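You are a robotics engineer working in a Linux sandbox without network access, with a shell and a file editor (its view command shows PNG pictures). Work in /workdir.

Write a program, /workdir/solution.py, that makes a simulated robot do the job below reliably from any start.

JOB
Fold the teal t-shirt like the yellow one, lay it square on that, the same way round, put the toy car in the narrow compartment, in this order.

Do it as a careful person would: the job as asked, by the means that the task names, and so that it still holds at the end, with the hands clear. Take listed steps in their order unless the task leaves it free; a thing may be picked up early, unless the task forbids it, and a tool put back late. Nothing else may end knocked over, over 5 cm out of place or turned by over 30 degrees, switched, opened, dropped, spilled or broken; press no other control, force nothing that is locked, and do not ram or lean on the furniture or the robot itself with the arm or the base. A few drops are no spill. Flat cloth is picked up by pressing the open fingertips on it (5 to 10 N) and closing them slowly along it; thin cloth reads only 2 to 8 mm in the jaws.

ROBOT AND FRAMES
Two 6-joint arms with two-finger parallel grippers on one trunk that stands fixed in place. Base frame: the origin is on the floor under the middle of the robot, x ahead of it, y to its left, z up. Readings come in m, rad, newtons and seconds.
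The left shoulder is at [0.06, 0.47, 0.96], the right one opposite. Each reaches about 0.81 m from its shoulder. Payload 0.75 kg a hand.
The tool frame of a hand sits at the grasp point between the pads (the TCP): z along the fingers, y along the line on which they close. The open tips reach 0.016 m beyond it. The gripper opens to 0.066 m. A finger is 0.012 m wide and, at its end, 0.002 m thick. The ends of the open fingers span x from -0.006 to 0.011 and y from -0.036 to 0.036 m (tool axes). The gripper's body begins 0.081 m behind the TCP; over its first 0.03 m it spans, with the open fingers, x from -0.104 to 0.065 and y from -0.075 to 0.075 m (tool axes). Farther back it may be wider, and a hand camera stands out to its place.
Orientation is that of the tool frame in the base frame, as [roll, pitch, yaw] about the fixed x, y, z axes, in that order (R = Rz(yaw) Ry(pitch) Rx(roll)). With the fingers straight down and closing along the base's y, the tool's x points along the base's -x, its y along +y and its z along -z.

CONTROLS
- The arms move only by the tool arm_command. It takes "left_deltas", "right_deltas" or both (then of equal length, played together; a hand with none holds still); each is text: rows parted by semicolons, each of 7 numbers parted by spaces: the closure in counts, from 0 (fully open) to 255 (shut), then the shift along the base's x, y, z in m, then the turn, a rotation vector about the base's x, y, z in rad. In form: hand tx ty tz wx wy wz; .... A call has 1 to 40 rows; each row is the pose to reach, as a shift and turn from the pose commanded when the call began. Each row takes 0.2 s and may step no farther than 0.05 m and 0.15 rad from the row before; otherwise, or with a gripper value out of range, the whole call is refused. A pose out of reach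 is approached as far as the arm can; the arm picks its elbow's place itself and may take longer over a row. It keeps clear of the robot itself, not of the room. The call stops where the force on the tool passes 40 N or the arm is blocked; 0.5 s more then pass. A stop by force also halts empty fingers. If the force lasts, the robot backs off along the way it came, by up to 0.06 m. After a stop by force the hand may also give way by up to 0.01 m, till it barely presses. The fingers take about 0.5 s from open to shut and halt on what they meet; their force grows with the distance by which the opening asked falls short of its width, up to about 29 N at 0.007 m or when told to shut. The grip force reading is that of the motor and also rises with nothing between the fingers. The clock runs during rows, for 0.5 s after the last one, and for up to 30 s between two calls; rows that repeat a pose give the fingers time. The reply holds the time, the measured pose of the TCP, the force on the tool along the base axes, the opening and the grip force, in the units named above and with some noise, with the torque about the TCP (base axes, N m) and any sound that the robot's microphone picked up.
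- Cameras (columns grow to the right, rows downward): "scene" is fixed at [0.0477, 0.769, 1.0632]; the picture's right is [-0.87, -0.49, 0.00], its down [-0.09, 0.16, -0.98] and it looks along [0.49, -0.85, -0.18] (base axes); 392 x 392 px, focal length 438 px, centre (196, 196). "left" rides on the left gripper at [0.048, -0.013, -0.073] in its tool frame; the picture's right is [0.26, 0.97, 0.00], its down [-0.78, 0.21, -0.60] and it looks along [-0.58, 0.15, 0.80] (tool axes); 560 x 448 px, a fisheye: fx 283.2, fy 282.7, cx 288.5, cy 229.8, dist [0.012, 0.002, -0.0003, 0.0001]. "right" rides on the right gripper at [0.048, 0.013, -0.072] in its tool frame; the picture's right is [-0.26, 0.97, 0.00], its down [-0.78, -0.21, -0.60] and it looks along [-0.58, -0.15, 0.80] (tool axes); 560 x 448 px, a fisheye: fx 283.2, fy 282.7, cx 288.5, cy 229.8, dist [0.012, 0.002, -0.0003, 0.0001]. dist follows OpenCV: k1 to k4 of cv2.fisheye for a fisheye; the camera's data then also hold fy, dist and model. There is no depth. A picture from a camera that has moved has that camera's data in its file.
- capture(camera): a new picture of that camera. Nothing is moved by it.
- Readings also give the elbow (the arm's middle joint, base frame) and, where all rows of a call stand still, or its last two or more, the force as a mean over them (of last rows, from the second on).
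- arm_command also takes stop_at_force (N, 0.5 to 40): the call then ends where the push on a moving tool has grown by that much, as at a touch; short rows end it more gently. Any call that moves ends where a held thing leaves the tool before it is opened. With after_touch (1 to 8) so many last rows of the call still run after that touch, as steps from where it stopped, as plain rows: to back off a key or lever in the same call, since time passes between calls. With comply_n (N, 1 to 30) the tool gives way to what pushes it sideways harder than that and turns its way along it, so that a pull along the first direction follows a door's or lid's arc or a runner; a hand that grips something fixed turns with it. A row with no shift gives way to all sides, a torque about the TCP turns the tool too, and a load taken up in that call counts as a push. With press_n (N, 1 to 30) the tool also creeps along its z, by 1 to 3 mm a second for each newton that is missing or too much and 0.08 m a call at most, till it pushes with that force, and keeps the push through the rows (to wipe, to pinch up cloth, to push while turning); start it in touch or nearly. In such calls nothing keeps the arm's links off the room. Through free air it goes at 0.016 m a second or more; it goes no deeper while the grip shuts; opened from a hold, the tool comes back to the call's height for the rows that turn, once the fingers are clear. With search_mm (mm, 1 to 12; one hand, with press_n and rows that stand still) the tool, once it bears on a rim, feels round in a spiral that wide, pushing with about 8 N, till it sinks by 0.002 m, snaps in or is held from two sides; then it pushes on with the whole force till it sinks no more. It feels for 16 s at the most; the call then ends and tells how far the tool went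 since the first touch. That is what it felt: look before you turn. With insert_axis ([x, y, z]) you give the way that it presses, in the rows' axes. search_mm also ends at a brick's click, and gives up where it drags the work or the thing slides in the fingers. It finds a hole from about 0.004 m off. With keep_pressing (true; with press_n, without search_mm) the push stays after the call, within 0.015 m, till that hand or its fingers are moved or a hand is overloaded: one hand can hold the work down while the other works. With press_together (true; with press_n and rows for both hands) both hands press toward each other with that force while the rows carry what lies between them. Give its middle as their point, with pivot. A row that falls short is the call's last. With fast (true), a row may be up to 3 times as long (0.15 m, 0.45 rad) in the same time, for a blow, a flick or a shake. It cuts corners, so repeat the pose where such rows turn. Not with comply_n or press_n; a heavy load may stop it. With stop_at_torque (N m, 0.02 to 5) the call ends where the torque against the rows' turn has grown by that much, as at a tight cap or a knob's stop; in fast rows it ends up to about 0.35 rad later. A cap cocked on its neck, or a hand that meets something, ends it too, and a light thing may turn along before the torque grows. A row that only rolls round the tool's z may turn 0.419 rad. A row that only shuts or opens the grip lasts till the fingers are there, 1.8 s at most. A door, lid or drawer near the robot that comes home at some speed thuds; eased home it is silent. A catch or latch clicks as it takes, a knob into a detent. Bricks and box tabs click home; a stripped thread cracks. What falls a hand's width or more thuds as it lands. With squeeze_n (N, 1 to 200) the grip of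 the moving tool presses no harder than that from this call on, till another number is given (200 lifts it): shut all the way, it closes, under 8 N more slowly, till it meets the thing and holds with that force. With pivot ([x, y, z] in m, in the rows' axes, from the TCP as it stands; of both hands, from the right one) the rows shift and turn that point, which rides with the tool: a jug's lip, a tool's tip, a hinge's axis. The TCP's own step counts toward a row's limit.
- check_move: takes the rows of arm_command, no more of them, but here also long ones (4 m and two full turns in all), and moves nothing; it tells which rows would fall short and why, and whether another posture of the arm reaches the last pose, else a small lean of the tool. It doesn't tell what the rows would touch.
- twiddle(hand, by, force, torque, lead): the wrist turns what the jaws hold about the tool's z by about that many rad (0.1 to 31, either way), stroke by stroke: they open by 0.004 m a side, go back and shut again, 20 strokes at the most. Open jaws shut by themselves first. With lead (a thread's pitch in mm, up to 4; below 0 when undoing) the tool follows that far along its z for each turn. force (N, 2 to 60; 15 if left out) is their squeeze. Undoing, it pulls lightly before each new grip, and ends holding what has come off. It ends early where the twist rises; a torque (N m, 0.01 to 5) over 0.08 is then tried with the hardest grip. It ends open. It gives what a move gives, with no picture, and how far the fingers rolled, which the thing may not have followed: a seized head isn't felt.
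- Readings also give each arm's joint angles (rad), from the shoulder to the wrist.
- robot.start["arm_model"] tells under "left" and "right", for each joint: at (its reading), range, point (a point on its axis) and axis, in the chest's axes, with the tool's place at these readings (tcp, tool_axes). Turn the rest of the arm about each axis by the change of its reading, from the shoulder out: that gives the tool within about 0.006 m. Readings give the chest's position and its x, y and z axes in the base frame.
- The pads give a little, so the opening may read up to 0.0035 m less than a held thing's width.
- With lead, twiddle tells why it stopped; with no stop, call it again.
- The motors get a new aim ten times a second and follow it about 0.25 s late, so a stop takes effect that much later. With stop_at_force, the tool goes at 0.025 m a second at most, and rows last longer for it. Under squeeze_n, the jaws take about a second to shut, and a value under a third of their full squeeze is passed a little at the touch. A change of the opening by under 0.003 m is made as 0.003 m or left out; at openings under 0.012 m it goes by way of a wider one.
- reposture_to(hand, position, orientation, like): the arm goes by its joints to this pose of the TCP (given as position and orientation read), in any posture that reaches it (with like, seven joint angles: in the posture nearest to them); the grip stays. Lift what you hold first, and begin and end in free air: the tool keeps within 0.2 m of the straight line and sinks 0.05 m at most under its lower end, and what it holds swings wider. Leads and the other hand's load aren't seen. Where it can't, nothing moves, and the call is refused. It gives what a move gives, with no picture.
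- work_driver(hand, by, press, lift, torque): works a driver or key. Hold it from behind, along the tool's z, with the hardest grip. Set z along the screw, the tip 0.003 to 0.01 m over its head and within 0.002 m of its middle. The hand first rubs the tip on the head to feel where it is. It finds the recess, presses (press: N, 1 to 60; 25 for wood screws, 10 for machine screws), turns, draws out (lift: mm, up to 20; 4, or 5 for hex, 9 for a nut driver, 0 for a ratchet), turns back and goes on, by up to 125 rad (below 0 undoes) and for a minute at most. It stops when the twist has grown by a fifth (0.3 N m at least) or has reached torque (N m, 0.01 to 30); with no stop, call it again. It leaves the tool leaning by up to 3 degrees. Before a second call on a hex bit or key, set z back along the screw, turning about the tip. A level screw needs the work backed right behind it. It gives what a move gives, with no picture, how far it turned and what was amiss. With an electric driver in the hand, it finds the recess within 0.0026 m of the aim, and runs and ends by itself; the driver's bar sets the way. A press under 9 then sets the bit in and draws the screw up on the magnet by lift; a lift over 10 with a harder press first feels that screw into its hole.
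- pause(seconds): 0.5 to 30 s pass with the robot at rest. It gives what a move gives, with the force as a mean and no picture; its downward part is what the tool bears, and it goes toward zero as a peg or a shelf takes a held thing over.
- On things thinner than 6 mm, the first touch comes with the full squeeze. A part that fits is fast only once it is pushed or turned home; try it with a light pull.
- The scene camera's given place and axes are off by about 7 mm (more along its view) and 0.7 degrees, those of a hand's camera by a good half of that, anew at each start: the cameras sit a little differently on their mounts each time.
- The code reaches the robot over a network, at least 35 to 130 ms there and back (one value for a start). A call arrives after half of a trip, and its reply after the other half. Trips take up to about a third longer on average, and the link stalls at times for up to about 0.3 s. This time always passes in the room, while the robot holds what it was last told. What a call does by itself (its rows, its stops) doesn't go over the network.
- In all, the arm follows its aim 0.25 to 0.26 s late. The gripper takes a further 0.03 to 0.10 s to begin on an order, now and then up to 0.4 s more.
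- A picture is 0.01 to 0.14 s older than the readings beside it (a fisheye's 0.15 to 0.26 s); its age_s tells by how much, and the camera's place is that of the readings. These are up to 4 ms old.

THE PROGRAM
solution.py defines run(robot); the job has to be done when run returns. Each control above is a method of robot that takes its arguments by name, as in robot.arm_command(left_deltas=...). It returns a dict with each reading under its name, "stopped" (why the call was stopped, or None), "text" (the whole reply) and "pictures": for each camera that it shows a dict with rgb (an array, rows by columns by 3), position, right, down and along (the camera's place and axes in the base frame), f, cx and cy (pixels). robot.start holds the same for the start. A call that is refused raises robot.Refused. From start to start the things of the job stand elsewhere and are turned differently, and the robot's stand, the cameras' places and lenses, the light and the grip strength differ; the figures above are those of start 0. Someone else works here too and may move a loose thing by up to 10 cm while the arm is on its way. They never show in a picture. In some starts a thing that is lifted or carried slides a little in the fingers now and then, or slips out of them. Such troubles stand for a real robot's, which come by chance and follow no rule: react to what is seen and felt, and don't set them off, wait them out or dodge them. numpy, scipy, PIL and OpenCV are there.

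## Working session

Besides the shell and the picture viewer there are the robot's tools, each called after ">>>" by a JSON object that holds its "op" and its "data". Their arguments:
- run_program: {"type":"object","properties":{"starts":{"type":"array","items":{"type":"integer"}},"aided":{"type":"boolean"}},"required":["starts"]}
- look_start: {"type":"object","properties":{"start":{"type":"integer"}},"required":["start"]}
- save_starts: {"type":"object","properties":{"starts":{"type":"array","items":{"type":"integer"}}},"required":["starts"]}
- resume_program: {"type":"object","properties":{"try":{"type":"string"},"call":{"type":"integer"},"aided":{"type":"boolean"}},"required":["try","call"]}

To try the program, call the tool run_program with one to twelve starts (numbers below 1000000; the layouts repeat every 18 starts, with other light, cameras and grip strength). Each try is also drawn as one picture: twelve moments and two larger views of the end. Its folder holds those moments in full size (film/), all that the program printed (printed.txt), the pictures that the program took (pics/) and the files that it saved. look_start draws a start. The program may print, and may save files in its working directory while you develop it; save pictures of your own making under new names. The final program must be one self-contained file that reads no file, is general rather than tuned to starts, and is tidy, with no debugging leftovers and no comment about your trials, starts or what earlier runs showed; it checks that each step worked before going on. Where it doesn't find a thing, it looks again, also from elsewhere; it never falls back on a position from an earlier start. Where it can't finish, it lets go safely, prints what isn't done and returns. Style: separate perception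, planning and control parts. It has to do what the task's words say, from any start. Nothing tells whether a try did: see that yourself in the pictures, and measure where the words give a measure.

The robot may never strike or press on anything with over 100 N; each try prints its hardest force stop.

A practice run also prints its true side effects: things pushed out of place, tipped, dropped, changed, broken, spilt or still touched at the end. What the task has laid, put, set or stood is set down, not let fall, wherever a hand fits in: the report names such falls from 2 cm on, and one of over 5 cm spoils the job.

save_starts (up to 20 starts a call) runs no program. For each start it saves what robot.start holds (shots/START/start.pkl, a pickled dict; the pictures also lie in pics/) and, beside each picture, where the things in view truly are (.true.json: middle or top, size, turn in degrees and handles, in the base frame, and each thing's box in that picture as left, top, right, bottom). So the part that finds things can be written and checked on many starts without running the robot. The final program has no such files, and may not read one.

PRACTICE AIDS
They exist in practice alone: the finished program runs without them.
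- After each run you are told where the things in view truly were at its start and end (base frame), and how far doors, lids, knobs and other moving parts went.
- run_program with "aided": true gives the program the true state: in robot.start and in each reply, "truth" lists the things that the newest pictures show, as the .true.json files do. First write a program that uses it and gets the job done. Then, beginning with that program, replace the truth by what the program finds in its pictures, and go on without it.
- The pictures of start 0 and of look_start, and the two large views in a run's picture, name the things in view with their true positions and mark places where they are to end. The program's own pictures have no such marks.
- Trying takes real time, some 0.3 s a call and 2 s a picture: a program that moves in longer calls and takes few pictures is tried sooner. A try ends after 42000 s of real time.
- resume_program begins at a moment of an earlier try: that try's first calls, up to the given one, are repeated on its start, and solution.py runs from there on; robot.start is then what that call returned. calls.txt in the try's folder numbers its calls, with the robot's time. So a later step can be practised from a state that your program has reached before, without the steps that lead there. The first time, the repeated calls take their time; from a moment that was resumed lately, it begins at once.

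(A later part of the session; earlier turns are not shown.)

```bash
cd /workdir; cat src/e_task.py
```

```text
# =====================================================================================
# The job
# =====================================================================================

MOST_STEPS = 40
VIEWPOINTS = ((-25, 0.0, -0.05), (20, 0.0, 0.04), (-55, 0.05, -0.12), (0, 0.12, 0.08), (-10, -0.08, 0.0))
FOLDING, LAYING, STOWING = "fold the t-shirt", "lay it on the yellow one", "put the car in the compartment"


class Job:
    """The steps of the job. Each looks first, checks what the last one left, and names the next."""

    def __init__(self, robot):
        self.robot = robot
        self.hands = Hands(robot)
        self.arms = self.hands.arms
        self.undone = [FOLDING, LAYING, STOWING]
        self.bench = self.room = self.box = self.pile = self.compartment = self.car = self.heap = None
        self.home = None            # where the box stood when it was first moved
        self.shirt_place = None
        self.collar = None          # the heading of the collar on the shirt that is being folded
        self.loose_end = None       # the heading in which a good corner to lift it by is to be sought
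        self.way_back = {}          # for each hand, how to put back what it holds
        self.back_is_up = False
        self.surveys = self.liftings = self.failed_liftings = self.turnings = self.foldings = 0

    def work(self, step, most=MOST_STEPS):
        """Go from step to step; one that fails is taken again, a few times."""
        troubles = 0
        for _ in range(most):
            try:
                if self.hands.adrift:
                    self.hands.rest()
                step, troubles = step(), 0
            except (Failure, ValueError, self.robot.Refused) as trouble:
                print(f"Trouble in {step.__name__}: {trouble}")
                self.let_go()
                troubles += step != self.spread
            if troubles > 2 and step in (self.fold_side, self.fold_across):
                step, troubles = self.start_again("it cannot be taken as it lies"), 0
            if step is None or troubles > 5:
                return

    # ---------------------------------------------------------------- looking

    def views_of(self, place, height):
        """Ever more pictures of a place, from several sides."""
        hand = "left" if place[1] > self.bench.right else "right"
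        views, side = [], SIDES[hand]
        self.hands.make_room_for(hand)
        for yaw, ahead, across in VIEWPOINTS:
            pose = viewing(self.arms[hand], place + [ahead, across * side], height, rad(yaw) * side)
            self.hands.travel(FULL_OPENING, **{hand: pose})
            views += self.hands.look(hand)
            yield views

    def look_at_shirt(self, level=0.004, height=0.45, enough=None):
        """Find the shirt; looks on till all of it is seen, or as much as is `enough`."""
        shirt = None
        for views in self.views_of(self.shirt_place, height):
            shirt = find_shirt(views, level)
            if shirt and (enough(shirt) if enough else shirt.whole and len(views) > 1):
                break
        if shirt is None:
            self.heap = None
            self.shirt_place = self.box.centre if self.shirt_place[1] > 0 else hanging_place(self.bench)
            raise Failure("the teal shirt is not seen")
        self.heap = shirt.block(0.0)._replace(top=TABLE_Z + 2 * PACKET_HEIGHT)
        self.shirt_place = self.heap.centre
        return shirt

    def look_at_box(self):
        """Find the box again, and with it what it holds; gives the pictures."""
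        for views in self.views_of(self.box.centre, 0.42):
            box = find_box(views, self.pile) if len(views) > 1 else None
            if box and dist(box.size, self.box.size) < 0.015:
                self.box_is_at(box._replace(size=self.box.size))
                return views
        raise Failure("the box is not seen")

    def box_is_at(self, box):
        self.pile, self.compartment = self.pile.carried(self.box, box), self.compartment.carried(self.box, box)
        self.box = box

    def floor_at(self, place):
        """The height of what a thing at this place would rest on."""
        if self.box.distance(place) > 0:
            return 0.0
        if self.compartment.distance(place) < 0.003:
            return COMPARTMENT_FLOOR
        return PILE_HEIGHT + PACKET_HEIGHT * (LAYING not in self.undone)

    def car_in(self, views):
        """The car in these pictures, on the table or in the box."""
        for floor in (0.0, COMPARTMENT_FLOOR, self.floor_at(self.pile.centre)):
            car = find_car(views, floor)
            if car and self.floor_at(car.centre) == floor:
                return car
        return None

    def look_at_car(self):
        """Find the car where it was last, else anywhere on the table."""
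        places = [np.array([self.bench.near + ahead, y]) for ahead in (0.15, 0.42) for y in (-0.4, -0.1, 0.2)]
        for place in [self.car.centre] + places:
            for views in itertools.islice(self.views_of(place, 0.33), 2):
                car = self.car_in(views[-1:])
                if car:
                    self.car = car
                    return
        raise Failure("the car is not seen")

    # ---------------------------------------------------------------- getting ready

    def survey(self):
        hands, views = self.hands, []
        shift = np.array([(0.0, 0.0, 0.0), (0.03, -0.05, 0.02), (-0.02, 0.04, 0.01)])[self.surveys % 3]
        self.surveys += 1
        for poses in survey_poses(shift):
            hands.travel(**poses)
            views += hands.look(*HANDS)
        table = calibrate(views, list(self.arms.values()))
        self.bench = bench_on(table)
        hands.aim = {h: hands.pose(h) for h in HANDS}
        self.pile, self.car = find_pile(views), find_car(views)
        self.box = self.pile and find_box(views, self.pile)
        shirt = find_shirt(views, 0.004)
        if not (self.box and self.car and shirt):
            raise Failure("not all things of the job are seen")
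        self.shirt_place = shirt.block(0.0).centre
        self.compartment = find_compartment(views, self.box, self.pile)
        self.room = Room(views, table, [self.box, self.car, shirt.block(0.0)])
        return self.spread

    def make_way(self, needed, wanted=()):
        """Take the car off the blocks that are needed, if may be to a place off those wanted later, too."""
        for _ in range(5):
            self.look_at_car()
            parking = parking_place(self.arms, self.bench, self.room, self.box, [*needed, *wanted], self.car)
            if min(block.distance(self.car.outline()).min() for block in needed) > 0.016:
                return
            if dist(self.car.centre, parking.centre) < 0.012:
                return
            self.carry_car(parking)
        raise Failure("the car stays in the way")

    def clear_bench(self):
        """Move the box and the car out of the space that folding takes; tells whether any was in it."""
        space, aside = folding_space(self.bench), box_off_the_bench(self.bench, self.home or self.box)
        box_in_it = self.box.offset(aside) > 0.03
        if box_in_it:
            self.make_way(passing(self.box, aside), [space])
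            self.move_box(aside, 0.015)
        car_in_it = space.distance(self.car.outline()).min() < 0
        if car_in_it:
            self.make_way([space], [self.box])
        return box_in_it or car_in_it

    # ---------------------------------------------------------------- folding

    def spread(self):
        """Lift the shirt by a sleeve, take its lowest corner, and lay it out with one side folded over."""
        hands, left = self.hands, self.arms["left"]
        self.undone = [FOLDING, LAYING, STOWING]
        shirt = self.look_at_shirt()
        if self.box.distance(shirt.outline).min() < 0 or self.shirt_place[1] < self.bench.right:
            return self.fetch
        if self.clear_bench():
            shirt = self.look_at_shirt()
        corner = corner_to_lift(left, shirt, self.bench, self.loose_end, self.failed_liftings)
        if corner is None:
            return self.fetch
        self.liftings, self.failed_liftings = self.liftings + 1, self.failed_liftings + 1
        hands.travel(FULL_OPENING, right=round_the_hanging_end(self.arms["right"], hanging_place(self.bench))[0])
        hands.pinch("left", lambda extra: corner_pinch(left, corner, 0.012 + extra), 0.03)
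        self.loose_end = self.heap = None
        hands.move(0.04, left=hoisting(left, hands.aim["left"], self.bench))
        span = self.take_hanging_end()
        hands.move(**diagonal_lay(self.arms, self.bench, span, EASY_LAY_X if self.liftings == 1 else FARTHEST_LAY_X))
        hands.release(["left"], 0.03)
        self.failed_liftings, self.turnings, self.loose_end = 0, 0, rad(-100 if self.liftings % 3 else 0)
        self.shirt_place = np.array([self.bench.near + 0.15, self.bench.right + 0.2])
        shirt = self.look_at_shirt(enough=lambda shirt: shirt.star is not None or len(shirt.views) > 1)
        lie = fit_pattern(shirt, OPEN_TOP)
        if lie.fit < 0.7 or dist(lie.table(HEM_CORNER), hands.pose("right").tip[:2]) > 0.09:
            raise Failure("the shirt has not come to lie open")
        return self.turn_over(shirt, lie)

    def take_hanging_end(self):
        """Take the hanging shirt's lowest end with the right hand; gives the length between the hands."""
        hands, arm, place, misses = self.hands, self.arms["right"], hanging_place(self.bench), 0
        for _ in range(5):
            arc = round_the_hanging_end(arm, place)
            views = hands.look("right", wait=1.0)
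            hands.move(0.04, 0.13, right=arc[1:])
            holder = hands.pose("left").tip
            ends = hanging_ends(views + hands.look("right"), holder)
            if not ends or dist(ends[0], holder) < 0.7 * HANGING_LENGTH:
                raise Failure("the shirt does not fall open")
            end = end_to_take(ends) + (0.008 * misses - 0.003) * UP
            if arm.radius(end) > LEVEL_REACH:
                place = within_level_reach(arm, place, end)
                hands.move(0.04, 0.13, right=round_the_hanging_end(arm, place)[1::-1])
                hands.move(0.01, left=holding_up(self.arms["left"], place))
                continue
            swing = free_approach(arm, place, end, ends, misses)
            way_there, way_back = (arc[1::-1], arc[:1]) if swing > 0 else ([], arc[::-1])
            approach = taking_the_end(arm, end, arm.bearing(place) + swing, 0.008 + 0.006 * misses)
            hands.move(0.03, opening=0.055, right=way_there + approach)
            hands.set_opening(["right"], SHUT, 2)
            if hands.holding["right"]:
                return dist(holder, end)
            hands.move(0.04, 0.13, FULL_OPENING, right=approach[:1] + way_back)
            misses += 1
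        raise Failure("the shirt's hanging end was not caught")

    def turn_over(self, shirt, lie):
        """Take the shoulder above the hem corner that the right hand holds, and lay the shirt on its other face."""
        hands = self.hands
        hands.pinch("left", lambda extra: shoulder_pinch(self.arms["left"], shirt, lie, 0.012 + extra), 0.026)
        held = hands.held()
        if not 0.27 < dist(held["left"].tip, held["right"].tip) < 0.36:
            raise Failure("the hands do not hold the ends of one side")
        self.back_is_up, self.heap = shirt.star is not None, None
        ways, turning = curtain_lay(self.arms, self.bench, held)
        self.turnings += 1
        hands.move(0.033, **ways)
        hands.move(0.02, right=turning)
        hands.release(HANDS)
        self.collar, self.shirt_place = np.pi / 2, np.array([self.bench.near + 0.15, self.bench.right + 0.18])
        return self.fold_side

    def fetch(self):
        """Bring a shirt that lies in the box or off the bench back onto the bench."""
        hand = min(HANDS, key=lambda h: self.arms[h].radius(self.shirt_place))
        shirt = self.look_at_shirt(self.floor_at(self.shirt_place) + 0.01)
        pose = fetching_pinch(self.arms[hand], shirt, self.loose_end, self.box, self.floor_at)
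        self.hands.make_room_for(hand)
        self.hands.pinch(hand, lambda extra: raised(pose, -extra), 0.04)
        self.hands.move(**{hand: raised(pose, 0.07)})
        self.put_down(hand)
        return self.spread

    def start_again(self, fault):
        print("The shirt is folded anew:", fault)
        self.foldings += 1
        return self.spread

    def leeway(self):
        """By how much the checks on the folds are eased, so that the job does not go round for ever."""
        return 0.002 * max(self.foldings - 1, 0)

    def fold(self, ways):
        """Make a fold with both hands; should one lose its hold, the other lays the cloth back."""
        self.way_back = {h: raised(pose, 0.015) for h, pose in self.hands.held().items()}
        self.hands.move(0.025, 0.13, **ways)
        self.way_back = {}

    def fold_side(self):
        """Once the shirt lies smooth with its back up, fold the side that is still open over it."""
        shirt = self.look_at_shirt()
        lie = fit_pattern(shirt, OPEN_SIDE)
        corner = shirt.corner_near(lie.table(HEM_CORNER))
        if lie.fit < 0.6 or abs(lie.angle) > rad(25) or corner is None or self.turnings > 5:
            return self.spread
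        folded = np.median(folded_edge(shirt, lie))
        if lie.fit < 0.85 or abs(folded - 0.078) > 0.025 or shirt.star is not None or not self.back_is_up:
            self.take_hem(corner)
            return self.turn_over(shirt, lie)
        self.collar = lie.angle + np.pi / 2
        self.hands.pinch("left", lambda extra: sleeve_pinch(self.arms["left"], shirt, lie, 0.013 + extra), 0.023)
        self.take_hem(corner)
        crease = np.clip(STRIP_WIDTH - folded, 0.076, 0.089)
        self.fold(side_fold(self.arms, lie, self.hands.held(), crease))
        self.hands.release(HANDS)
        return self.fold_across

    def take_hem(self, corner):
        self.hands.pinch("right", lambda extra: hem_pinch(self.arms["right"], corner, 0.02 + extra), 0.03, TWO_LAYERS)

    def fold_across(self):
        """Turn the strip's collar toward the robot, then fold the collar half over the hem half."""
        shirt = self.look_at_shirt(0.008, 0.48)
        strip = shirt.block(self.collar)
        if np.abs(strip.size - (STRIP_LENGTH, STRIP_WIDTH)).max() > 0.035 + self.leeway():
            return self.start_again("its sides are not folded in")
        if abs(wrap(strip.yaw - np.pi)) > rad(25):
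            self.hands.drag("left", strip_swing(self.arms["left"], self.bench, strip))
            self.collar, self.loose_end, self.shirt_place = np.pi, rad(10), np.array([self.bench.near + 0.17, 0.13])
            return self.fold_across
        strip = strip.facing(0.0)
        self.hands.scoop(flip_scoops(shirt, strip), 0.045)
        self.fold(collar_flip(self.arms, self.bench, strip, self.hands.held()))
        self.hands.withdraw(0.04)
        self.loose_end, self.shirt_place = rad(45), self.shirt_place - [0.06, 0.0]
        return self.lay_on_pile

    # ---------------------------------------------------------------- laying

    def lay_on_pile(self):
        """Bring the box within reach of both hands, and carry the folded shirt onto the yellow one."""
        shirt = self.look_at_shirt(0.018, 0.38)
        packet = shirt.block(0.0)
        if self.box.distance(packet.centre) < 0.05:
            return self.check_pile
        fault = packet_fault(shirt, packet, self.leeway() + 0.004)
        if fault:
            return self.start_again(fault)
        self.undone = [LAYING, STOWING]
        views = self.look_at_box()
        self.pile = find_pile(views) or self.pile
        self.compartment = find_compartment(views, self.box, self.pile)
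        scoops = carry_scoops(shirt, packet)
        place = box_for_laying(self.arms, self.bench, self.room, self.box, self.pile, scoops)
        if place is not self.box:
            self.make_way(scooping_space(self.arms, packet, scoops) + passing(self.box, place, self.home or self.box))
            self.slide_box(place)
            return self.lay_on_pile
        widths = self.hands.scoop(scoops, 0.06, BOTH_HALVES)
        self.shirt_place = self.pile.centre
        self.hands.move(0.02, 0.08, **carrying(self.arms, packet, self.hands.held(), widths, self.pile))
        self.hands.withdraw(0.03)
        return self.check_pile

    def check_pile(self):
        shirt = self.look_at_shirt(PILE_HEIGHT + PACKET_HEIGHT, 0.42)
        fault = packet_fault(shirt, shirt.block(self.pile.yaw), self.leeway())
        if fault:
            return self.start_again(fault)
        self.look_at_box()
        local = self.pile.local(shirt.outline)
        if np.abs(np.abs([local.min(0), local.max(0)]) - PACKET_SIZE / 2).max() > 0.023 + self.leeway():
            return self.start_again("it does not lie square on the yellow one")
        self.undone = [STOWING]
        return self.put_box_back

    # ---------------------------------------------------------------- the car and the box

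    def put_box_back(self):
        if self.home:
            self.move_box(self.home, 0.018)
            self.home = None
        return self.stow_car

    def stow_car(self):
        """Put the car into the narrow compartment, till it is seen there."""
        self.look_at_box()
        self.look_at_car()
        if self.compartment.distance(self.car.centre) > 0:
            self.carry_car(self.car._replace(centre=self.compartment.centre, yaw=self.compartment.yaw + np.pi / 2))
            return self.stow_car
        self.undone = []
        return None

    def carry_car(self, goal):
        """Carry the car to its goal or, if no hand reaches both, to where the other hand can take it on."""
        hands, obstacles, place = self.hands, [self.box, self.heap], box_off_the_car(self.room, self.box, self.car)
        if place is not self.box:
            self.slide_box(place)
            return
        able = [h for h in HANDS if self.arms[h].radius([self.car.centre, goal.centre]).max() < CAR_REACH]
        hand = min(able or HANDS, key=lambda h: self.arms[h].radius(self.car.centre))
        arm = self.arms[hand]
        goal = goal if able else handover_place(self.arms, self.bench, self.room, obstacles, self.car)
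        goal = goal._replace(top=TABLE_Z + self.floor_at(goal.centre) + CAR_HEIGHT)
        hands.make_room_for(hand)
        hands.travel(FULL_OPENING, **{hand: raised(car_grip(arm, self.car), 0.11)})
        car = self.car_in(hands.look(hand))
        if car is None or dist(car.centre, self.car.centre) > 0.02:
            raise Failure("the car is no longer where it was")
        grip = car_grip(arm, car)
        higher = hands.grip_body(hand, grip, CAR_BODY[1])
        way = [raised(pose, higher) for pose in (grip, *car_way(arm, obstacles, car, goal))]
        self.way_back = {hand: way[-2::-1]}
        hands.move(0.022, **{hand: way[1:]})
        hands.move(0.012, **{hand: hands.corrected(hand, raised(car_grip(arm, goal), higher - 0.002))})
        hands.release([hand], hands.width[hand] + 0.006)
        self.car, self.way_back = goal, {}

    def move_box(self, place, leeway):
        """Slide the box till it is seen to stand at this place."""
        for attempt in range(4):
            self.look_at_box()
            if self.box.offset(place) < leeway + 0.005 * attempt:
                return
            self.slide_box(place)
        raise Failure("the box does not come to its place")

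    def slide_box(self, place):
        """Take the box by its end wall and slide it."""
        hands, arm = self.hands, self.arms["right"]
        hands.make_room_for("right")
        hands.travel(0.03, right=wall_grip(arm, self.box, 0.17))
        hands.move(0.018, right=wall_grip(arm, self.box, 0.047))
        hands.set_opening(["right"], SHUT, 3)
        self.way_back = {"right": []}
        if not hands.holding["right"]:
            raise Failure("the box's wall was not caught")
        self.home = self.home or self.box
        hands.move(0.02, 0.06, right=wall_grip(arm, place, 0.047, wall_twist(self.box, place)))
        hands.release(["right"], 0.03)
        self.way_back = {}
        self.box_is_at(place)

    # ---------------------------------------------------------------- ending

    def let_go(self):
        """Set down what the hands hold, and send them to rest."""
        hands = self.hands
        holding = [h for h in HANDS if hands.holding[h]][:1]
        hands.holding = {h: False for h in HANDS}
        for action in (lambda: hands.release([h for h in HANDS if h not in holding], 0.04),
                       *2 * [lambda: [self.put_down(h) for h in holding if hands.opening[h] == SHUT], hands.rest]):
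            try:
                action()
            except (Failure, self.robot.Refused) as trouble:
                print("Trouble in letting go:", trouble)
        self.way_back = {}

    def put_down(self, hand):
        """Put what this hand holds back where it was taken, else on the bench."""
        hands, pose = self.hands, self.hands.aim[hand]
        on_the_table = self.heap and self.heap.centre[0] > self.bench.near + 0.05
        if hand in self.way_back:
            hands.move(**{hand: self.way_back[hand]})
        elif on_the_table and pose.tip[2] < TABLE_Z + 0.06:
            hands.move(**{hand: Pose(np.maximum(pose.tip, [self.bench.near + 0.03, -1.0, 0.0]), pose.R)})
        else:
            self.shirt_place = hanging_place(self.bench)
            self.loose_end = self.arms[hand].bearing(self.shirt_place) + np.pi
            hands.make_room_for(hand)
            hands.move(0.035, **{hand: setting_down(self.arms[hand], pose, self.bench)})
        hands.release([hand], max(hands.width[hand] + 0.006, 0.04), 0.14)

    def tidy_up(self):
        self.put_box_back()
        self.hands.rest()


def run(robot):
    job = Job(robot)
    job.work(job.survey)
    job.work(job.tidy_up, 3)
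    print("Not done: " + ", ".join(job.undone) if job.undone else "The job is done.")
```

```bash
cd /workdir/dev; cat t_rs.py; echo ------; cat t_mg.py; echo ------; cat build.sh; echo ------; cat b61.sh b63.sh b69.sh; echo -----; cat ed.py; cat h.py; echo ----; cat tail.py
```

```text
from h import *
from runviews import runviews
src=open('/workdir/dev/tail.py').read(); exec(src[src.index('def thaw'):src.index('class Proxy')])
for d in sum((sorted(glob.glob('/workdir/runs/'+p+'*')) for p in sys.argv[1].split(',')),[]):
    run=os.path.basename(d); L=open(d+'/log.txt').read().splitlines()
    st=[(i,l.split()[2]) for i,l in enumerate(L) if l.startswith('NOTE STEP')]+[(len(L),'end')]
    def ids(k):
        m=[re.match(r'NOTE find_shirt n=(\d+) shot=(\d+)',l) for l in L[st[k][0]:st[k+1][0]]]; m=[x for x in m if x][-1]
        return list(range(int(m[2])-int(m[1])+1,int(m[2])+1))
    ks=[k for k,(i,n) in enumerate(st) if n=='check_pile']
    if not ks: continue
    k=ks[-1]-1; J=thaw(pickle.load(open(d+'/snaps.pkl','rb'))[k]['job'])
    arms,V,S=runviews(run,ids(k)); sh=find_shirt(V,0.018); p=sh.block(0.0)
    sc=carry_scoops(sh,p); a=arms['right']; s=sc['right']; box,pile,room,bench=J['box'],J['pile'],J['room'],J['bench']
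    P=scooping(a,s,s.depth,0.006,0.06); 
    place=box_for_laying(arms,bench,room,J['home'],pile.carried(box,J['home']),sc); hand=scooping_hull(a,s)
    ups=[(lambda P:P.tip+P.R[:,1]*np.sign(P.R[2,1])*0.03)(scooping(arms[h],sc[h],sc[h].depth,0.002,0.06)) for h in HANDS]
    print(run,'near %.3f'%bench.near,s.edge.round(3),'d %.3f'%s.depth,'lean %.0f tw %.0f'%(np.degrees(np.arccos(-P.R[2,2])),np.degrees(heading(P.R[:,2])-p.yaw)),'m %.2f %.2f'%(a.margin(P),a.margin(scooping(a,s,s.depth+0.014,0.006,0.06))),'box',place.centre.round(3),round(np.degrees(place.yaw)),'was',box.centre.round(3),'clear %.3f'%place.distance(hand).min(),'leftr %.3f'%arms['left'].radius(pile.carried(box,place).at((0.045,0.07))),'upper gap',((ups[0]-ups[1])*1000).round())
------
import glob,re,os,sys,numpy as np
for d in sum((sorted(glob.glob('/workdir/runs/'+p+'*')) for p in sys.argv[1].split(',')),[]):
    L=open(d+'/log.txt').read().splitlines(); step=None; out=[]
    def g(l):
        m=re.search(r'(left|right) tip=\[(.*?)\] e=\[(.*?)\].* m=(\S+) F=(.*)',l)
        return m and (m[1],float(m[4]),np.linalg.norm(eval(m[5])),float(m[3].split()[2]))
    for i,l in enumerate(L):
        if l.startswith('NOTE STEP'): step=l.split()[2]
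        if 'NOTE SCOOP' in l:
            a=[x for x in map(g,L[i-8:i]) if x and x[0]=='right']; b=[x for x in map(g,L[i+1:i+7]) if x and x[0]==('left' if step=='lay_on_pile' else 'right')]
            out.append(step[:4]+' R '+' '.join(f'{x[1]:.2f}/{x[2]:.0f}' for x in a[1:])+f' z{a[1][3]:.0f} then '+' '.join(f'{x[1]:.2f}/{x[2]:.0f}' for x in b[:2]))
    print(os.path.basename(d)[-3:],' | '.join(out[:3]))
------
#!/bin/bash
# build.sh            -> the clean program;  build.sh dev ['python lines'] -> with the harness
cd /workdir
python3 - "$@" <<'PY'
import glob,sys
s="\n\n".join(open(f).read() for f in sorted(glob.glob('/workdir/src/*.py')))
open('/workdir/dev/sol.py','w').write(s)
if len(sys.argv)>1: s+=open('/workdir/dev/tail.py').read()+"\n"+"\n".join(sys.argv[2:])+"\n"
compile(s,'solution','exec')
if len(sys.argv)<2 or sys.argv[1]!='none': open('/workdir/solution.py','w').write(s)
PY
------
./build.sh dev "
OPTS['stop']=lambda name,hist: time.time()-_T0>(6000 if name=='spread' else 7000)
"
./build.sh dev "
OPTS['stop']=lambda name,hist: name in ('spread','put_box_back','fetch')
V=_variant()
def scoop(self, edges, opening, depth=0.022, least=EMPTY_WIDTH):
    table = {h: 0.0 for h in edges}; edges=dict(edges)
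    more={'left':0.0,'right':0.01*V.count('A')}; low={'left':0.0,'right':-0.003*V.count('C')}; k={'left':1,'right':1}
    if 'L' in V: more['left']=-0.005
    if 'B' in V:
        e,i,y=edges['right']; s=ASLANT['right']; k['right']=1/np.cos(s)
        edges['right']=(e-perp(along(i))*np.tan(s)*(depth+more['right']),i+s,y)
    def poses(*places):
        return {h: [scooping(self.arms[h], *edges[h], k[h]*(within+more[h]*(within>0.01)), table[h] + height, width)
                    for within, height, width in places] for h in edges}
    self.travel(opening, **poses((-0.02, 0.14, opening), (-0.018, 0.03, opening)))
    self.move(0.006, **poses((-0.014, -0.002, opening)))
    table = {h: self.pose(h).tip[2] - level[0].tip[2] for h, level in poses((0.0, 0.0, opening)).items()}
    note('TABLE',table)
    p=poses((-0.014, 0.0, opening), (depth, 0.002, opening))
    self.move(0.01, **{h:[raised(x,low[h]) for x in p[h]] for h in p})
    if 'P' in V: self.look('left','right'); self.robot.scene()
    widths = [*np.linspace(opening, SHUT, 6)[1:], SHUT, SHUT]
    self.play(poses(*((depth, 0.003 + 0.0007 * i, w) for i, w in enumerate(widths[1:] + [SHUT]))), widths)
    self.holding.update({h: True for h in edges})
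    note('SCOOP', {h: (self.width[h], self.pose(h).tip.round(3).tolist()) for h in HANDS}); print(V,self.width,table)
Hands.scoop=scoop
"
./build.sh dev "
OPTS['stop']=lambda name,hist: name in ('spread','put_box_back','fetch')
V=_variant(); CARRY_TIPS['right']=float(V)
"
-----
def sub(f,a,b,n=1):
    s=open(f).read(); assert s.count(a)>=1,(f,a); open(f,'w').write(s.replace(a,b) if n==0 else s.replace(a,b,n))
def between(f,a,b,new):
    s=open(f).read(); i=s.index(a); j=s.index(b,i) if b else len(s); open(f,'w').write(s[:i]+new+s[j:])
A,B1,B2,B3,C,D,E=('/workdir/src/'+n+'.py' for n in ('a_geometry','b1_calibration','b2_things','b3_shirt','c_planning','d_control','e_task')); T='/workdir/dev/tail.py'
import sys,os,glob,pickle,time
sys.path.insert(0,'/workdir/dev')
for _f in sorted(glob.glob(os.environ.get('SRC','/workdir/src')+'/*.py')): exec(compile(open(_f).read(),_f,'exec'),globals())
np.set_printoptions(suppress=True,linewidth=200,precision=4)
from montage import montage
d=np.radians
MODEL=pickle.load(open('/workdir/shots/0/start.pkl','rb'))['arm_model']
T0=time.time(); STATES={}; SHOTS=[]
def log(*a):
    with open('log.txt','a') as f: print(*a,file=f)
def key(reply): return (round(reply['time_s'],1),)+tuple(np.round(reply['left_position'],2))+tuple(np.round(reply['right_position'],2))
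def trace(b,paths):
    o=b.reply
    for h in paths:
        P=b.pose(h)
        log(f"  t={o['time_s']:.1f} ({time.time()-T0:.0f}s) {h} tip={P.tip.round(4)} e={((P.tip-b.aim[h].tip)*1000).round(1)} eR={np.degrees(rotvec(P.R@b.aim[h].R.T)).round(1)} w={b.width[h]} gf={b.grip_force[h]} F={o[h+'_wrist_force']}",(o['stopped'] or '')[:90], 'SHORT '+o['text'][o['text'].find('short')-60:][:200] if 'short' in o['text'] else '')
    STATES[o['time_s']]=dict(sent=dict(b.sent),aim=dict(b.aim),lag=dict(b.lag),opening=dict(b.opening),read=dict(b.read))
    pickle.dump({t:{k:{h:tuple(v) if isinstance(v,tuple) else v for h,v in x.items()} for k,x in s.items()} for t,s in STATES.items()},open('states.pkl','wb'))
def startno(): return int(os.getcwd().split('start')[-1])
def body(robot,cal=True):
    b=Body(robot,robot.start.get('arm_model') or MODEL); s=startno()
    if cal:
        f=f'/workdir/cal/{s}.pkl'
        X=pickle.load(open(f if os.path.exists(f) else f'/workdir/runs/004_start{s}/cal.pkl','rb'))[0]
        for h in HANDS: b.arms[h].errors=X[h]; b.restart(h)
    t=robot.start['time_s']
    if t>0:
        for f in sorted(glob.glob(f'/workdir/runs/*_start{s}/states.pkl'))[::-1]:
            S=pickle.load(open(f,'rb')); ts=[x for x in S if x<=t+0.15]
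            if ts and t-max(ts)<4 and all(dist(S[max(ts)]['read'][h][0],b.read[h].tip)<0.003 for h in HANDS):
                x=S[max(ts)]; b.lag=x['lag']; b.opening=x['opening']; b.sent={h:Pose(*x['sent'][h]) for h in HANDS}; b.aim={h:Pose(*x['aim'][h]) for h in HANDS}; log('state from',f,max(ts)); break
        for h in HANDS: b.holding[h]=b.opening[h]==SHUT and b.width[h]>0.001
    return b
def shot(b,h,settle=True):
    if settle and h!='scene': b.take(b.robot.pause(seconds=0.5))
    o=b.robot.capture(camera=h); pic=o['pictures'][h]
    rec=dict(side=h,pic=pic,truth=o.get('truth'),read={k:tuple(v) for k,v in b.read.items()},w=dict(b.width),errors=b.arms[h].errors.copy() if h in HANDS else None)
    SHOTS.append(rec); pickle.dump(SHOTS,open('log.pkl','wb'))
    for t in o.get('truth') or []:
        if t['name'].startswith('teal'): log('  shot',len(SHOTS)-1,h,'truth',t.get('own_corners'),t.get('neck'),t.get('lies_open'),t.get('top_z'))
    return rec
def teal(rec):
    for t in rec['truth'] or []:
        if t['name'].startswith('teal'): return t
def fit(b,h,tip,yaw,free=True):
    a=b.arms[h]; tip=np.array(tip,float); best=None
    for lean in d(np.arange(0,50 if tip[2]<0.85 else 90,2.5)):
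        P=Pose(tip,tool_axes(yaw,lean,a.bearing(tip) if free else yaw)); m=a.margin(P)
        if m>0.15: return P
        if best is None or m>best[0]: best=(m,P)
    log('LOW margin',h,tip,best[0]); return best[1]
def pinch(b,h,xy,yaw,opening=0.035,force=8,rows=6,lift=0.03,R=None,z=0):
    a=b.arms[h]
    if R is None:
        best=None
        for lean in d(np.arange(0,50,2.5)):
            s=1 if np.cos(yaw-a.bearing(xy))>0 else -1
            R=tool_axes(yaw,s*lean); m=min(a.margin(Pose(above(xy,k),R)) for k in (-0.01,0.06))
            if best is None or m>best[0]: best=(m,R)
            if m>0.15: break
        R=best[1]
    b.travel(opening=opening,**{h:Pose(above(xy,0.07+z),R)})
    b.move(step=0.02,**{h:Pose(above(xy,0.022+z),R)})
    e=b.pose(h).tip-b.aim[h].tip; e[2]=0
    depth=force*a.radius(xy)**2/310
    b.move(step=0.008,**{h:Pose(above(xy,z-depth)-e,R)})
    b.set_opening([h],SHUT,rows)
    if lift: b.move(step=0.015,**{h:Pose(above(xy,lift+z),R)})
    b.holding[h]=b.width[h]>EMPTY_WIDTH
    log('PINCH',h,xy,b.width[h],b.grip_force[h]); return b.holding[h]
def cam_of(rec):
    c=Camera(rec['pic'])
    if rec['side'] in HANDS:
        a=Arm(MODEL[rec['side']],np.array([0,0,0.96])); a.errors=rec['errors']; r=Pose(*rec['read'][rec['side']]); t=a.true_pose(r); M=t.R@r.R.T
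        c.p=t.tip+M@(c.p+c.R@a.errors[15:18]-r.tip); c.R=M@c.R@rot(a.errors[12:15])
    return c
def sync(b):
    for h,s in zip(HANDS,(1,-1)):
        P=Pose(np.array([0.36,0.3*s,1.08]),tool_axes(0))
        b.take(b.robot.reposture_to(hand=h,position=tcp(P).tolist(),orientation=Rotation.from_matrix(P.R).as_euler('xyz').tolist()))
        b.sent[h]=P; b.aim[h]=b.pose(h)
def look(b,*pts,h='left',yaw=0):
    for p in pts:
        b.travel(opening=0.066,**{h:fit(b,h,p,d(yaw))}); r=shot(b,h)
    return r
PARK=Pose(np.array([0.3,-0.25,1.0]),tool_axes(d(30)))
def slide(b,h,p,q,yaw,turn,force=6,opening=0.066,z=0.003):
    a=b.arms[h]; p=np.array(p,float); q=np.array(q,float)
    b.travel(opening=opening,**{h:Pose(above(p,0.06),tool_axes(yaw))})
    dep=lambda x: z-force*a.radius(x)**2/310
    b.move(step=0.012,**{h:Pose(above(p,dep(p)),tool_axes(yaw))})
    b.move(step=0.02,turn=0.08,**{h:Pose(above(q,dep(q)),tool_axes(yaw+turn))})
    b.move(**{h:Pose(above(q,0.07),tool_axes(yaw+turn))})
def release(b,hands,opening=0.03,up=0.08):
    b.set_opening(hands,opening); b.move(**{h:Pose(b.aim[h].tip+UP*up,b.aim[h].R) for h in hands})
def pinch_R(b,h,xy,yaw):
    a=b.arms[h]; best=None
    for lean in d(np.arange(0,50,2.5)):
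        s=1 if np.cos(yaw-a.bearing(xy))>0 else -1
        R=tool_axes(yaw,s*lean); m=min(a.margin(Pose(above(xy,k),R)) for k in (-0.01,0.06))
        if best is None or m>best[0]: best=(m,R)
        if m>0.15: break
    if best[0]<0.05: log('LOW pinch',h,xy,best[0])
    return best[1]
def pinch2(b,opening=0.03,force=7,rows=5,lift=0.02,**T):
    """T: hand -> (xy,yaw) or (xy,R)"""
    R={h:pinch_R(b,h,*T[h]) if np.ndim(T[h][1])==0 else T[h][1] for h in T}; P=lambda z,e=None:{h:Pose(above(T[h][0],z[h] if isinstance(z,dict) else z)-(e[h] if e else 0),R[h]) for h in T}
    b.travel(opening=opening,**P(0.075)); b.move(step=0.02,**P(0.025))
    e={h:b.pose(h).tip-b.aim[h].tip for h in T}
    for h in T: e[h][:2]+=along(b.arms[h].bearing(T[h][0]))*0.02*max(b.arms[h].radius(T[h][0])-0.4,0)
    b.move(step=0.009,**P({h:0.002-force*b.arms[h].radius(T[h][0])**2/310 for h in T},e))
    b.set_opening(list(T),SHUT,rows)
    at={h:b.pose(h).tip for h in T}
    if lift: b.move(step=0.015,**P(lift))
    for h in T: b.holding[h]=b.width[h]>EMPTY_WIDTH; log('PINCH',h,T[h][0],'at',at[h],b.width[h],b.grip_force[h])
DEBUG={}
def view(b,h,settle=True):
    r=shot(b,h,settle); v=View(r['pic'],b.arms[h],b.read[h]); v.truth=r['truth']; return v
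def view_of(r):
    a=Arm(MODEL[r['side']],np.array([0,0,0.96])); a.errors=r['errors']; return View(r['pic'],a,Pose(*r['read'][r['side']]))
SURVEY=[((0.36,0.30,1.12),0,0,0),((0.44,0.42,1.05),60,0,0),((0.42,0.38,1.0),20,25,-90),((0.40,0.25,1.0),-20,25,90),((0.34,0.2,0.92),-10,0,0),((0.42,0.26,1.10),-80,0,0),((0.56,0.25,1.08),-150,22,-25),((0.52,0.22,1.05),-30,15,-25)]
class W: pass
def setup(robot):
    """body + world; surveys at time 0, else loads the world of an earlier run of this start"""
    s=startno(); f=f'/workdir/cal/{s}.pkl'; g=f'/workdir/cal/w{s}.pkl'; w=W()
    if robot.start['time_s']==0:
        b=body(robot,os.path.exists(g)); sync(b)
        if not os.path.exists(g):
            V=[]
            for p,yaw,lean,to in SURVEY:
                b.travel(**{h:Pose(np.array(p)*[1,k,1],tool_axes(d(yaw*k),d(lean),d(to*k))) for h,k in zip(HANDS,(1,-1))})
                V+=[view(b,'left'),view(b,'right',False)]
            sent=dict(b.sent); T=calibrate(V,[b.arms[h] for h in HANDS])
            for h in HANDS: b.aim[h]=b.pose(h)
            pile=find_pile(V); box=find_box(V,pile)
            X=dict(table=T,pile=pile,box=box,comp=find_compartment(V,box),car=find_car(V),lid=find_lid(V,box))
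            pickle.dump(({h:b.arms[h].errors for h in HANDS},tuple(T)),open(f,'wb')); pickle.dump({k:v and tuple(v) for k,v in X.items()},open(g,'wb'))
            os.rename('log.pkl','survey.pkl'); SHOTS.clear()
    else: b=body(robot)
    for k,v in pickle.load(open(g,'rb')).items(): setattr(w,k,v and (Table if k=='table' else Block)(*v))
    c=w.box.corners(); w.x0=w.table.near; w.y0=max(-0.05,c[:,1].max()+0.04 if c[np.argmax(c[:,1]),0]<w.x0+0.38 else -1)
    log('NOTE world',w.table,w.y0)
    return b,w
def runno(): return int(os.path.basename(os.getcwd())[:3])
def see(b,target,yaws=(-25,20),height=0.45,h='left'):
    V=[]
    for y in yaws:
        b.travel(opening=0.066,**{h:viewing(b.arms[h],np.array(target)+perp(along(0))*y*0.002,height,d(y))}); V.append(view(b,h))
    return V
def press_depth(b,h,xy,force): return force*b.arms[h].radius(xy)**2/310
def pinchp(b,opening=0.03,force=7,rows=5,lift=0.02,**P):
    """P: hand -> Pose on the cloth"""
    up=lambda z,e=None:{h:Pose(P[h].tip+UP*(z[h] if isinstance(z,dict) else z)-(e[h] if e else 0),P[h].R) for h in P}
    b.travel(opening=opening,**up(0.075)); b.move(step=0.02,**up(0.025))
    e={h:b.pose(h).tip-b.aim[h].tip for h in P}
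    for h in P: e[h][:2]+=along(b.arms[h].bearing(P[h].tip))*0.02*max(b.arms[h].radius(P[h].tip)-0.4,0)
    b.move(step=0.009,**up({h:0.002-press_depth(b,h,P[h].tip,force) for h in P},e))
    b.set_opening(list(P),SHUT,rows)
    at={h:b.pose(h).tip for h in P}
    if lift: b.move(step=0.015,**up(lift))
    for h in P: b.holding[h]=b.width[h]>EMPTY_WIDTH; log('PINCH',h,P[h].tip,'at',at[h],b.width[h],b.grip_force[h])
    return all(b.holding[h] for h in P)
def wait(b,s): b.take(b.robot.pause(seconds=s)); b.check_holds()
def mark(b,name): log('NOTE MARK',name,'t=',b.reply['time_s'],f'real {time.time()-T0:.0f}')
----


# ===================================================================== DEV HARNESS (not part of the final program)
import os, glob, pickle, time, sys, traceback
np.set_printoptions(suppress=True, linewidth=200, precision=4)
_T0 = time.time(); _SHOTS = []; _SNAPS = []; _JOB = [None]
OPTS = dict(scene=False, stop=None, first=None)
def log(*a):
    with open('log.txt', 'a') as f: print(*a, file=f)
def note(*a): log('NOTE', *a)
_print = print
def print(*a, **k):
    _print(*a, **k)
    if not k: log('NOTE PRINT', *a)
def freeze(x):
    if isinstance(x, tuple) and hasattr(x, '_fields'): return ('NT', type(x).__name__, [freeze(v) for v in x])
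    if isinstance(x, (Room, Plan)): return ('OB', type(x).__name__, freeze(vars(x)))
    if isinstance(x, dict): return {k: freeze(v) for k, v in x.items()}
    if isinstance(x, list): return [freeze(v) for v in x]
    return x
def thaw(x):
    if isinstance(x, tuple) and len(x) == 3 and isinstance(x[0], str) and x[0] == 'NT': return globals()[x[1]](*[thaw(v) for v in x[2]])
    if isinstance(x, tuple) and len(x) == 3 and isinstance(x[0], str) and x[0] == 'OB':
        o = object.__new__(globals()[x[1]]); vars(o).update(thaw(x[2])); return o
    if isinstance(x, dict): return {k: thaw(v) for k, v in x.items()}
    if isinstance(x, list): return [thaw(v) for v in x]
    return x
class Proxy:
    def __init__(s, robot):
        s.r = robot; s.Refused = robot.Refused; s.start = dict(robot.start); s.n = 0; s.t = s.start['time_s']
        if 'arm_model' not in s.start:
            first = pickle.load(open('/workdir/shots/0/start.pkl', 'rb'))
            s.start['arm_model'] = first['arm_model']; s.start.setdefault('chest position', first['chest position'])
    def shot(s, camera, o):
        b = _JOB[0].hands
        _SHOTS.append(dict(side=camera, pic=o['pictures'][camera], truth=o.get('truth'), read={k: tuple(v) for k, v in b.read.items()}, w=dict(b.width),
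                           errors=b.arms[camera].errors.copy() if camera in HANDS else None, t=s.t))
        T = [t for t in o.get('truth') or [] if t['name'].startswith('teal')]
        log(f'  shot {len(_SHOTS)-1} {camera}', *([T[0].get(k) for k in ('own_corners', 'neck', 'top_z')] if T else []))
    def scene(s):
        s.n += 1; s.shot('scene', s.r.capture(camera='scene'))
    def __getattr__(s, name):
        def call(**k):
            o = getattr(s.r, name)(**k); s.n += 1; s.t = o.get('time_s', s.t); s.last = o
            if name == 'capture': s.shot(k['camera'], o)
            return o
        return call
def _flush(): pickle.dump(_SHOTS, open('log.pkl', 'wb'))
_play = Body.play
def _logged_play(b, paths, openings=None):
    try: _play(b, paths, openings)
    finally:
        o = getattr(b.robot, 'last', None)
        for h in paths if o and 'text' in o else ():
            P = b.pose(h)
            log(f"  #{b.robot.n} t={b.robot.t:.1f} ({time.time()-_T0:.0f}s) {sys._getframe(2).f_code.co_name.replace("_filmed_move","move")} {h} tip={P.tip.round(4)} e={((P.tip-b.aim[h].tip)*1000).round(1)} eR={np.degrees(rotvec(P.R@b.aim[h].R.T)).round(1)} w={b.width[h]} m={min(b.arms[h].margin(p) for p in paths[h]):.2f} F={o.get(h+'_wrist_force')}")
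Body.play = _logged_play
_early = early_end
def early_end(reply):
    r = _early(reply)
    if r: note('STOP', reply['time_s'], r[:160])
    return r
def _noting(name, show):
    f = globals()[name]
    def g(*a, **k):
        r = f(*a, **k)
        try: note(name, show(r, *a))
        except Exception as e: note(name, 'show failed', e)
        return r
    globals()[name] = g
def _blk(b): return b and f'c={b.centre.round(3)} yaw={np.degrees(b.yaw):.0f} size={np.round(b.size,3)}'
_noting('find_shirt', lambda r, v, *a: r and f'n={len(v)} shot={len(_SHOTS)-1} {_blk(r.block(0.0))} star={r.star} whole={r.whole}')
_noting('fit_pattern', lambda r, *a: f'{r.origin.round(3)} {np.degrees(r.angle):.0f} fit={r.fit:.2f}')
_noting('folded_edge', lambda r, *a: (r * 1000).round().astype(int))
_noting('hanging_ends', lambda r, v, h: (np.round(r, 3).tolist(), h.round(3)))
_noting('corner_to_lift', lambda r, *a: r and (r.place.round(3), round(np.degrees(r.sharpness))))
for _n in ('find_pile', 'find_box', 'find_car', 'find_compartment', 'box_for_laying', 'parking_place', 'handover_place'): _noting(_n, lambda r, *a: _blk(r))
_noting('packet_fault', lambda r, s, p, *a: f'{r} size={p.size.round(3)} star={p.local(s.star).round(3)} out={sticking_out(s,p):.3f} creases={creased_area(s,p)*1e6:.0f}')
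_noting('calibrate', lambda r, *a: np.round(r, 4)); 
_set_opening = Body.set_opening
def _logged_set(b, hands, opening, rows=1):
    _set_opening(b, hands, opening, rows)
    if opening == SHUT: note('SHUT', {h: (b.width[h], b.pose(h).tip.round(3).tolist()) for h in hands})
Body.set_opening = _logged_set
_scoop = Hands.scoop
def _logged_scoop(b, *a, **k):
    try: return _scoop(b, *a, **k)
    finally: note('SCOOP', {h: (b.width[h], b.pose(h).tip.round(3).tolist()) for h in HANDS})
Hands.scoop = _logged_scoop
class Halt(Exception): pass
def _staged(name):
    f = getattr(Job, name)
    def g(job):
        b = job.hands; _flush()
        state = dict(step=name, t=b.robot.t, job=freeze({k: v for k, v in vars(job).items() if k not in ('robot', 'hands', 'arms')}),
                     hands=freeze({k: v for k, v in vars(b).items() if k not in ('robot', 'arms')}), errors={h: b.arms[h].errors for h in HANDS},
                     model=b.robot.start['arm_model'], chest=b.robot.start['chest position'])
        _SNAPS.append(state); pickle.dump(_SNAPS, open('snaps.pkl', 'wb'))
        note(f'STEP {name} after call {b.robot.n} t={b.robot.t:.1f} real={time.time()-_T0:.0f}')
        if OPTS['stop'] and OPTS['stop'](name, [s['step'] for s in _SNAPS]): raise Halt()
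        return f(job)
    g.__name__ = name; setattr(Job, name, g)
STEPS = [n for n in ('survey', 'spread', 'fetch', 'fold_side', 'fold_across', 'lay_on_pile', 'check_pile', 'put_box_back', 'stow_car', 'tidy_up') if hasattr(Job, n)]
def run(robot):
    global _T0; _T0 = time.time()
    for n in STEPS: _staged(n)
    note('CLOCK', time.strftime('%H:%M:%S'), os.cpu_count())
    robot = Proxy(robot); s = os.getcwd().split('start')[-1]; snap = None
    if robot.t > 0:
        for f in sorted(glob.glob(f'/workdir/runs/*_start{s}/snaps.pkl'))[::-1]:
            for x in pickle.load(open(f, 'rb')):
                if snap is None and abs(x['t'] - robot.t) < 0.6 and all(dist(x['hands']['read'][h][2][0], robot.start[h + '_position']) < 0.02 for h in HANDS):
                    snap = x; note('resumed from', f, x['step'], x['t']); robot.start['arm_model'] = x['model']; robot.start['chest position'] = x['chest']
    job = _JOB[0] = Job(robot); step = 'survey'
    if snap:
        vars(job).update(thaw(snap['job'])); vars(job.hands).update(thaw(snap['hands'])); step = snap['step']
        for h in HANDS: job.arms[h].errors = snap['errors'][h]
    try:
        if OPTS.get('mid'): return OPTS['mid'](_restore(job, s))
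        step = OPTS['first'] or step
        if step != 'tidy_up': job.work(getattr(job, step))
        job.work(job.tidy_up, 4)
        print('undone', job.undone)
    except Halt: print('halted')
    except Exception: print(traceback.format_exc()[-1500:])
    finally: _flush()
_move = Body.move
def _filmed_move(b, step=0.028, turn=0.1, opening=None, **ways):
    caller = sys._getframe(1).f_code.co_name
    cuts = OPTS['scene'] and len(ways) == 2 and OPTS['scene'].get(caller)
    if not cuts: return _move(b, step, turn, opening, **ways)
    for lo, hi in zip([0] + cuts, cuts + [99]):
        _move(b, step, turn, opening, **{h: w[lo:hi] for h, w in ways.items()}); b.robot.scene()
Body.move = _filmed_move

def _restore(job, s):
    """Rebuild the state in the middle of a step from an earlier log."""
    b = job.hands; t = b.robot.t
    for f in sorted(glob.glob(f'/workdir/runs/*_start{s}/log.txt'))[::-1]:
        L = [m for m in (re.match(r'\s+#(\d+) t=(\S+) \S+ \S+ (left|right) tip=\[(.*?)\] e=\[(.*?)\] eR=\[(.*?)\] w=(\S+)', l) for l in open(f)) if m]
        if not any(abs(float(m[2]) - t) < 0.3 for m in L) or not os.path.exists(f.replace('log.txt', 'snaps.pkl')): continue
        snaps = pickle.load(open(f.replace('log.txt', 'snaps.pkl'), 'rb')); snap = [x for x in snaps if x['t'] <= t][-1:]
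        if not snap: continue
        snap = snap[0]; later = [x for x in snaps if x['t'] > t][:1] or [snap]
        b.arms.update({h: Arm(snap['model'][h], np.array(snap['chest'])) for h in HANDS})
        vars(job).update(thaw(later[0]['job']))
        for h in HANDS: b.arms[h].errors = snap['errors'][h]
        last = {h: [m for m in L if m[3] == h and float(m[2]) < t + 0.3][-1] for h in HANDS}
        if any(dist(np.array(last[h][4].split(), float), b.pose(h).tip) > 0.004 for h in HANDS): continue
        for h, m in last.items():
            P = b.pose(h); e, eR = (np.array(m[k].split(), float) for k in (5, 6))
            b.aim[h] = Pose(P.tip - e / 1000, Rotation.from_rotvec(-rad(eR)).as_matrix() @ P.R)
            b.lag[h] = np.zeros(6); b.sent[h] = b.commands(h, [b.aim[h]])[0][0]
            b.holding[h] = float(m[7]) < 0.015; b.opening[h] = SHUT if b.holding[h] else float(m[7])
        b.adrift = False; note('restored from', f, t); return job
    raise RuntimeError('no log')
def _variant():
    q = open('/workdir/dev/queue.txt').read().split(); open('/workdir/dev/queue.txt', 'w').write(' '.join(q[1:])); note('VARIANT', q[0]); return q[0]

_noting('free_approach', lambda r, *a: round(np.degrees(r)))
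_noting('open_sleeves', lambda r, *a: [c.place.round(3) for c in r])
_DROP = dict(armed=None, done=False)
def practise_drop(plan, hands, leg):
    """Open a hand part-way through a planned move, once, to get a crumpled shirt to practise on."""
    f = globals()[plan]
    def g(*a, **k):
        if not _DROP['done']: _DROP['armed'] = (hands, leg)
        return f(*a, **k)
    globals()[plan] = g
    inner = Body.move
    def _filmed_move(b, step=0.028, turn=0.1, opening=None, **ways):
        if not _DROP['armed']: return inner(b, step, turn, opening, **ways)
        _DROP.update(armed=None, done=True)
        inner(b, step, turn, opening, **{h: w[:leg] for h, w in ways.items()})
        b.set_opening(hands, 0.03); note('DROP', plan, hands, leg)
        b.move(**{h: backed(b.aim[h], 0.03 * (b.arms[h].margin(backed(b.aim[h], 0.03)) > 0.05)) for h in hands})
        raise Failure('a hand was opened for practice')
    Body.move = _filmed_move
def halt_at_side_fold():
    f = globals()['sleeve_pinch']
    def g(*a, **k):
        if _DROP['done']: raise Halt()
        return f(*a, **k)
    globals()['sleeve_pinch'] = g
START = int(os.getcwd().split('start')[-1]) if 'start' in os.getcwd() else -1
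```

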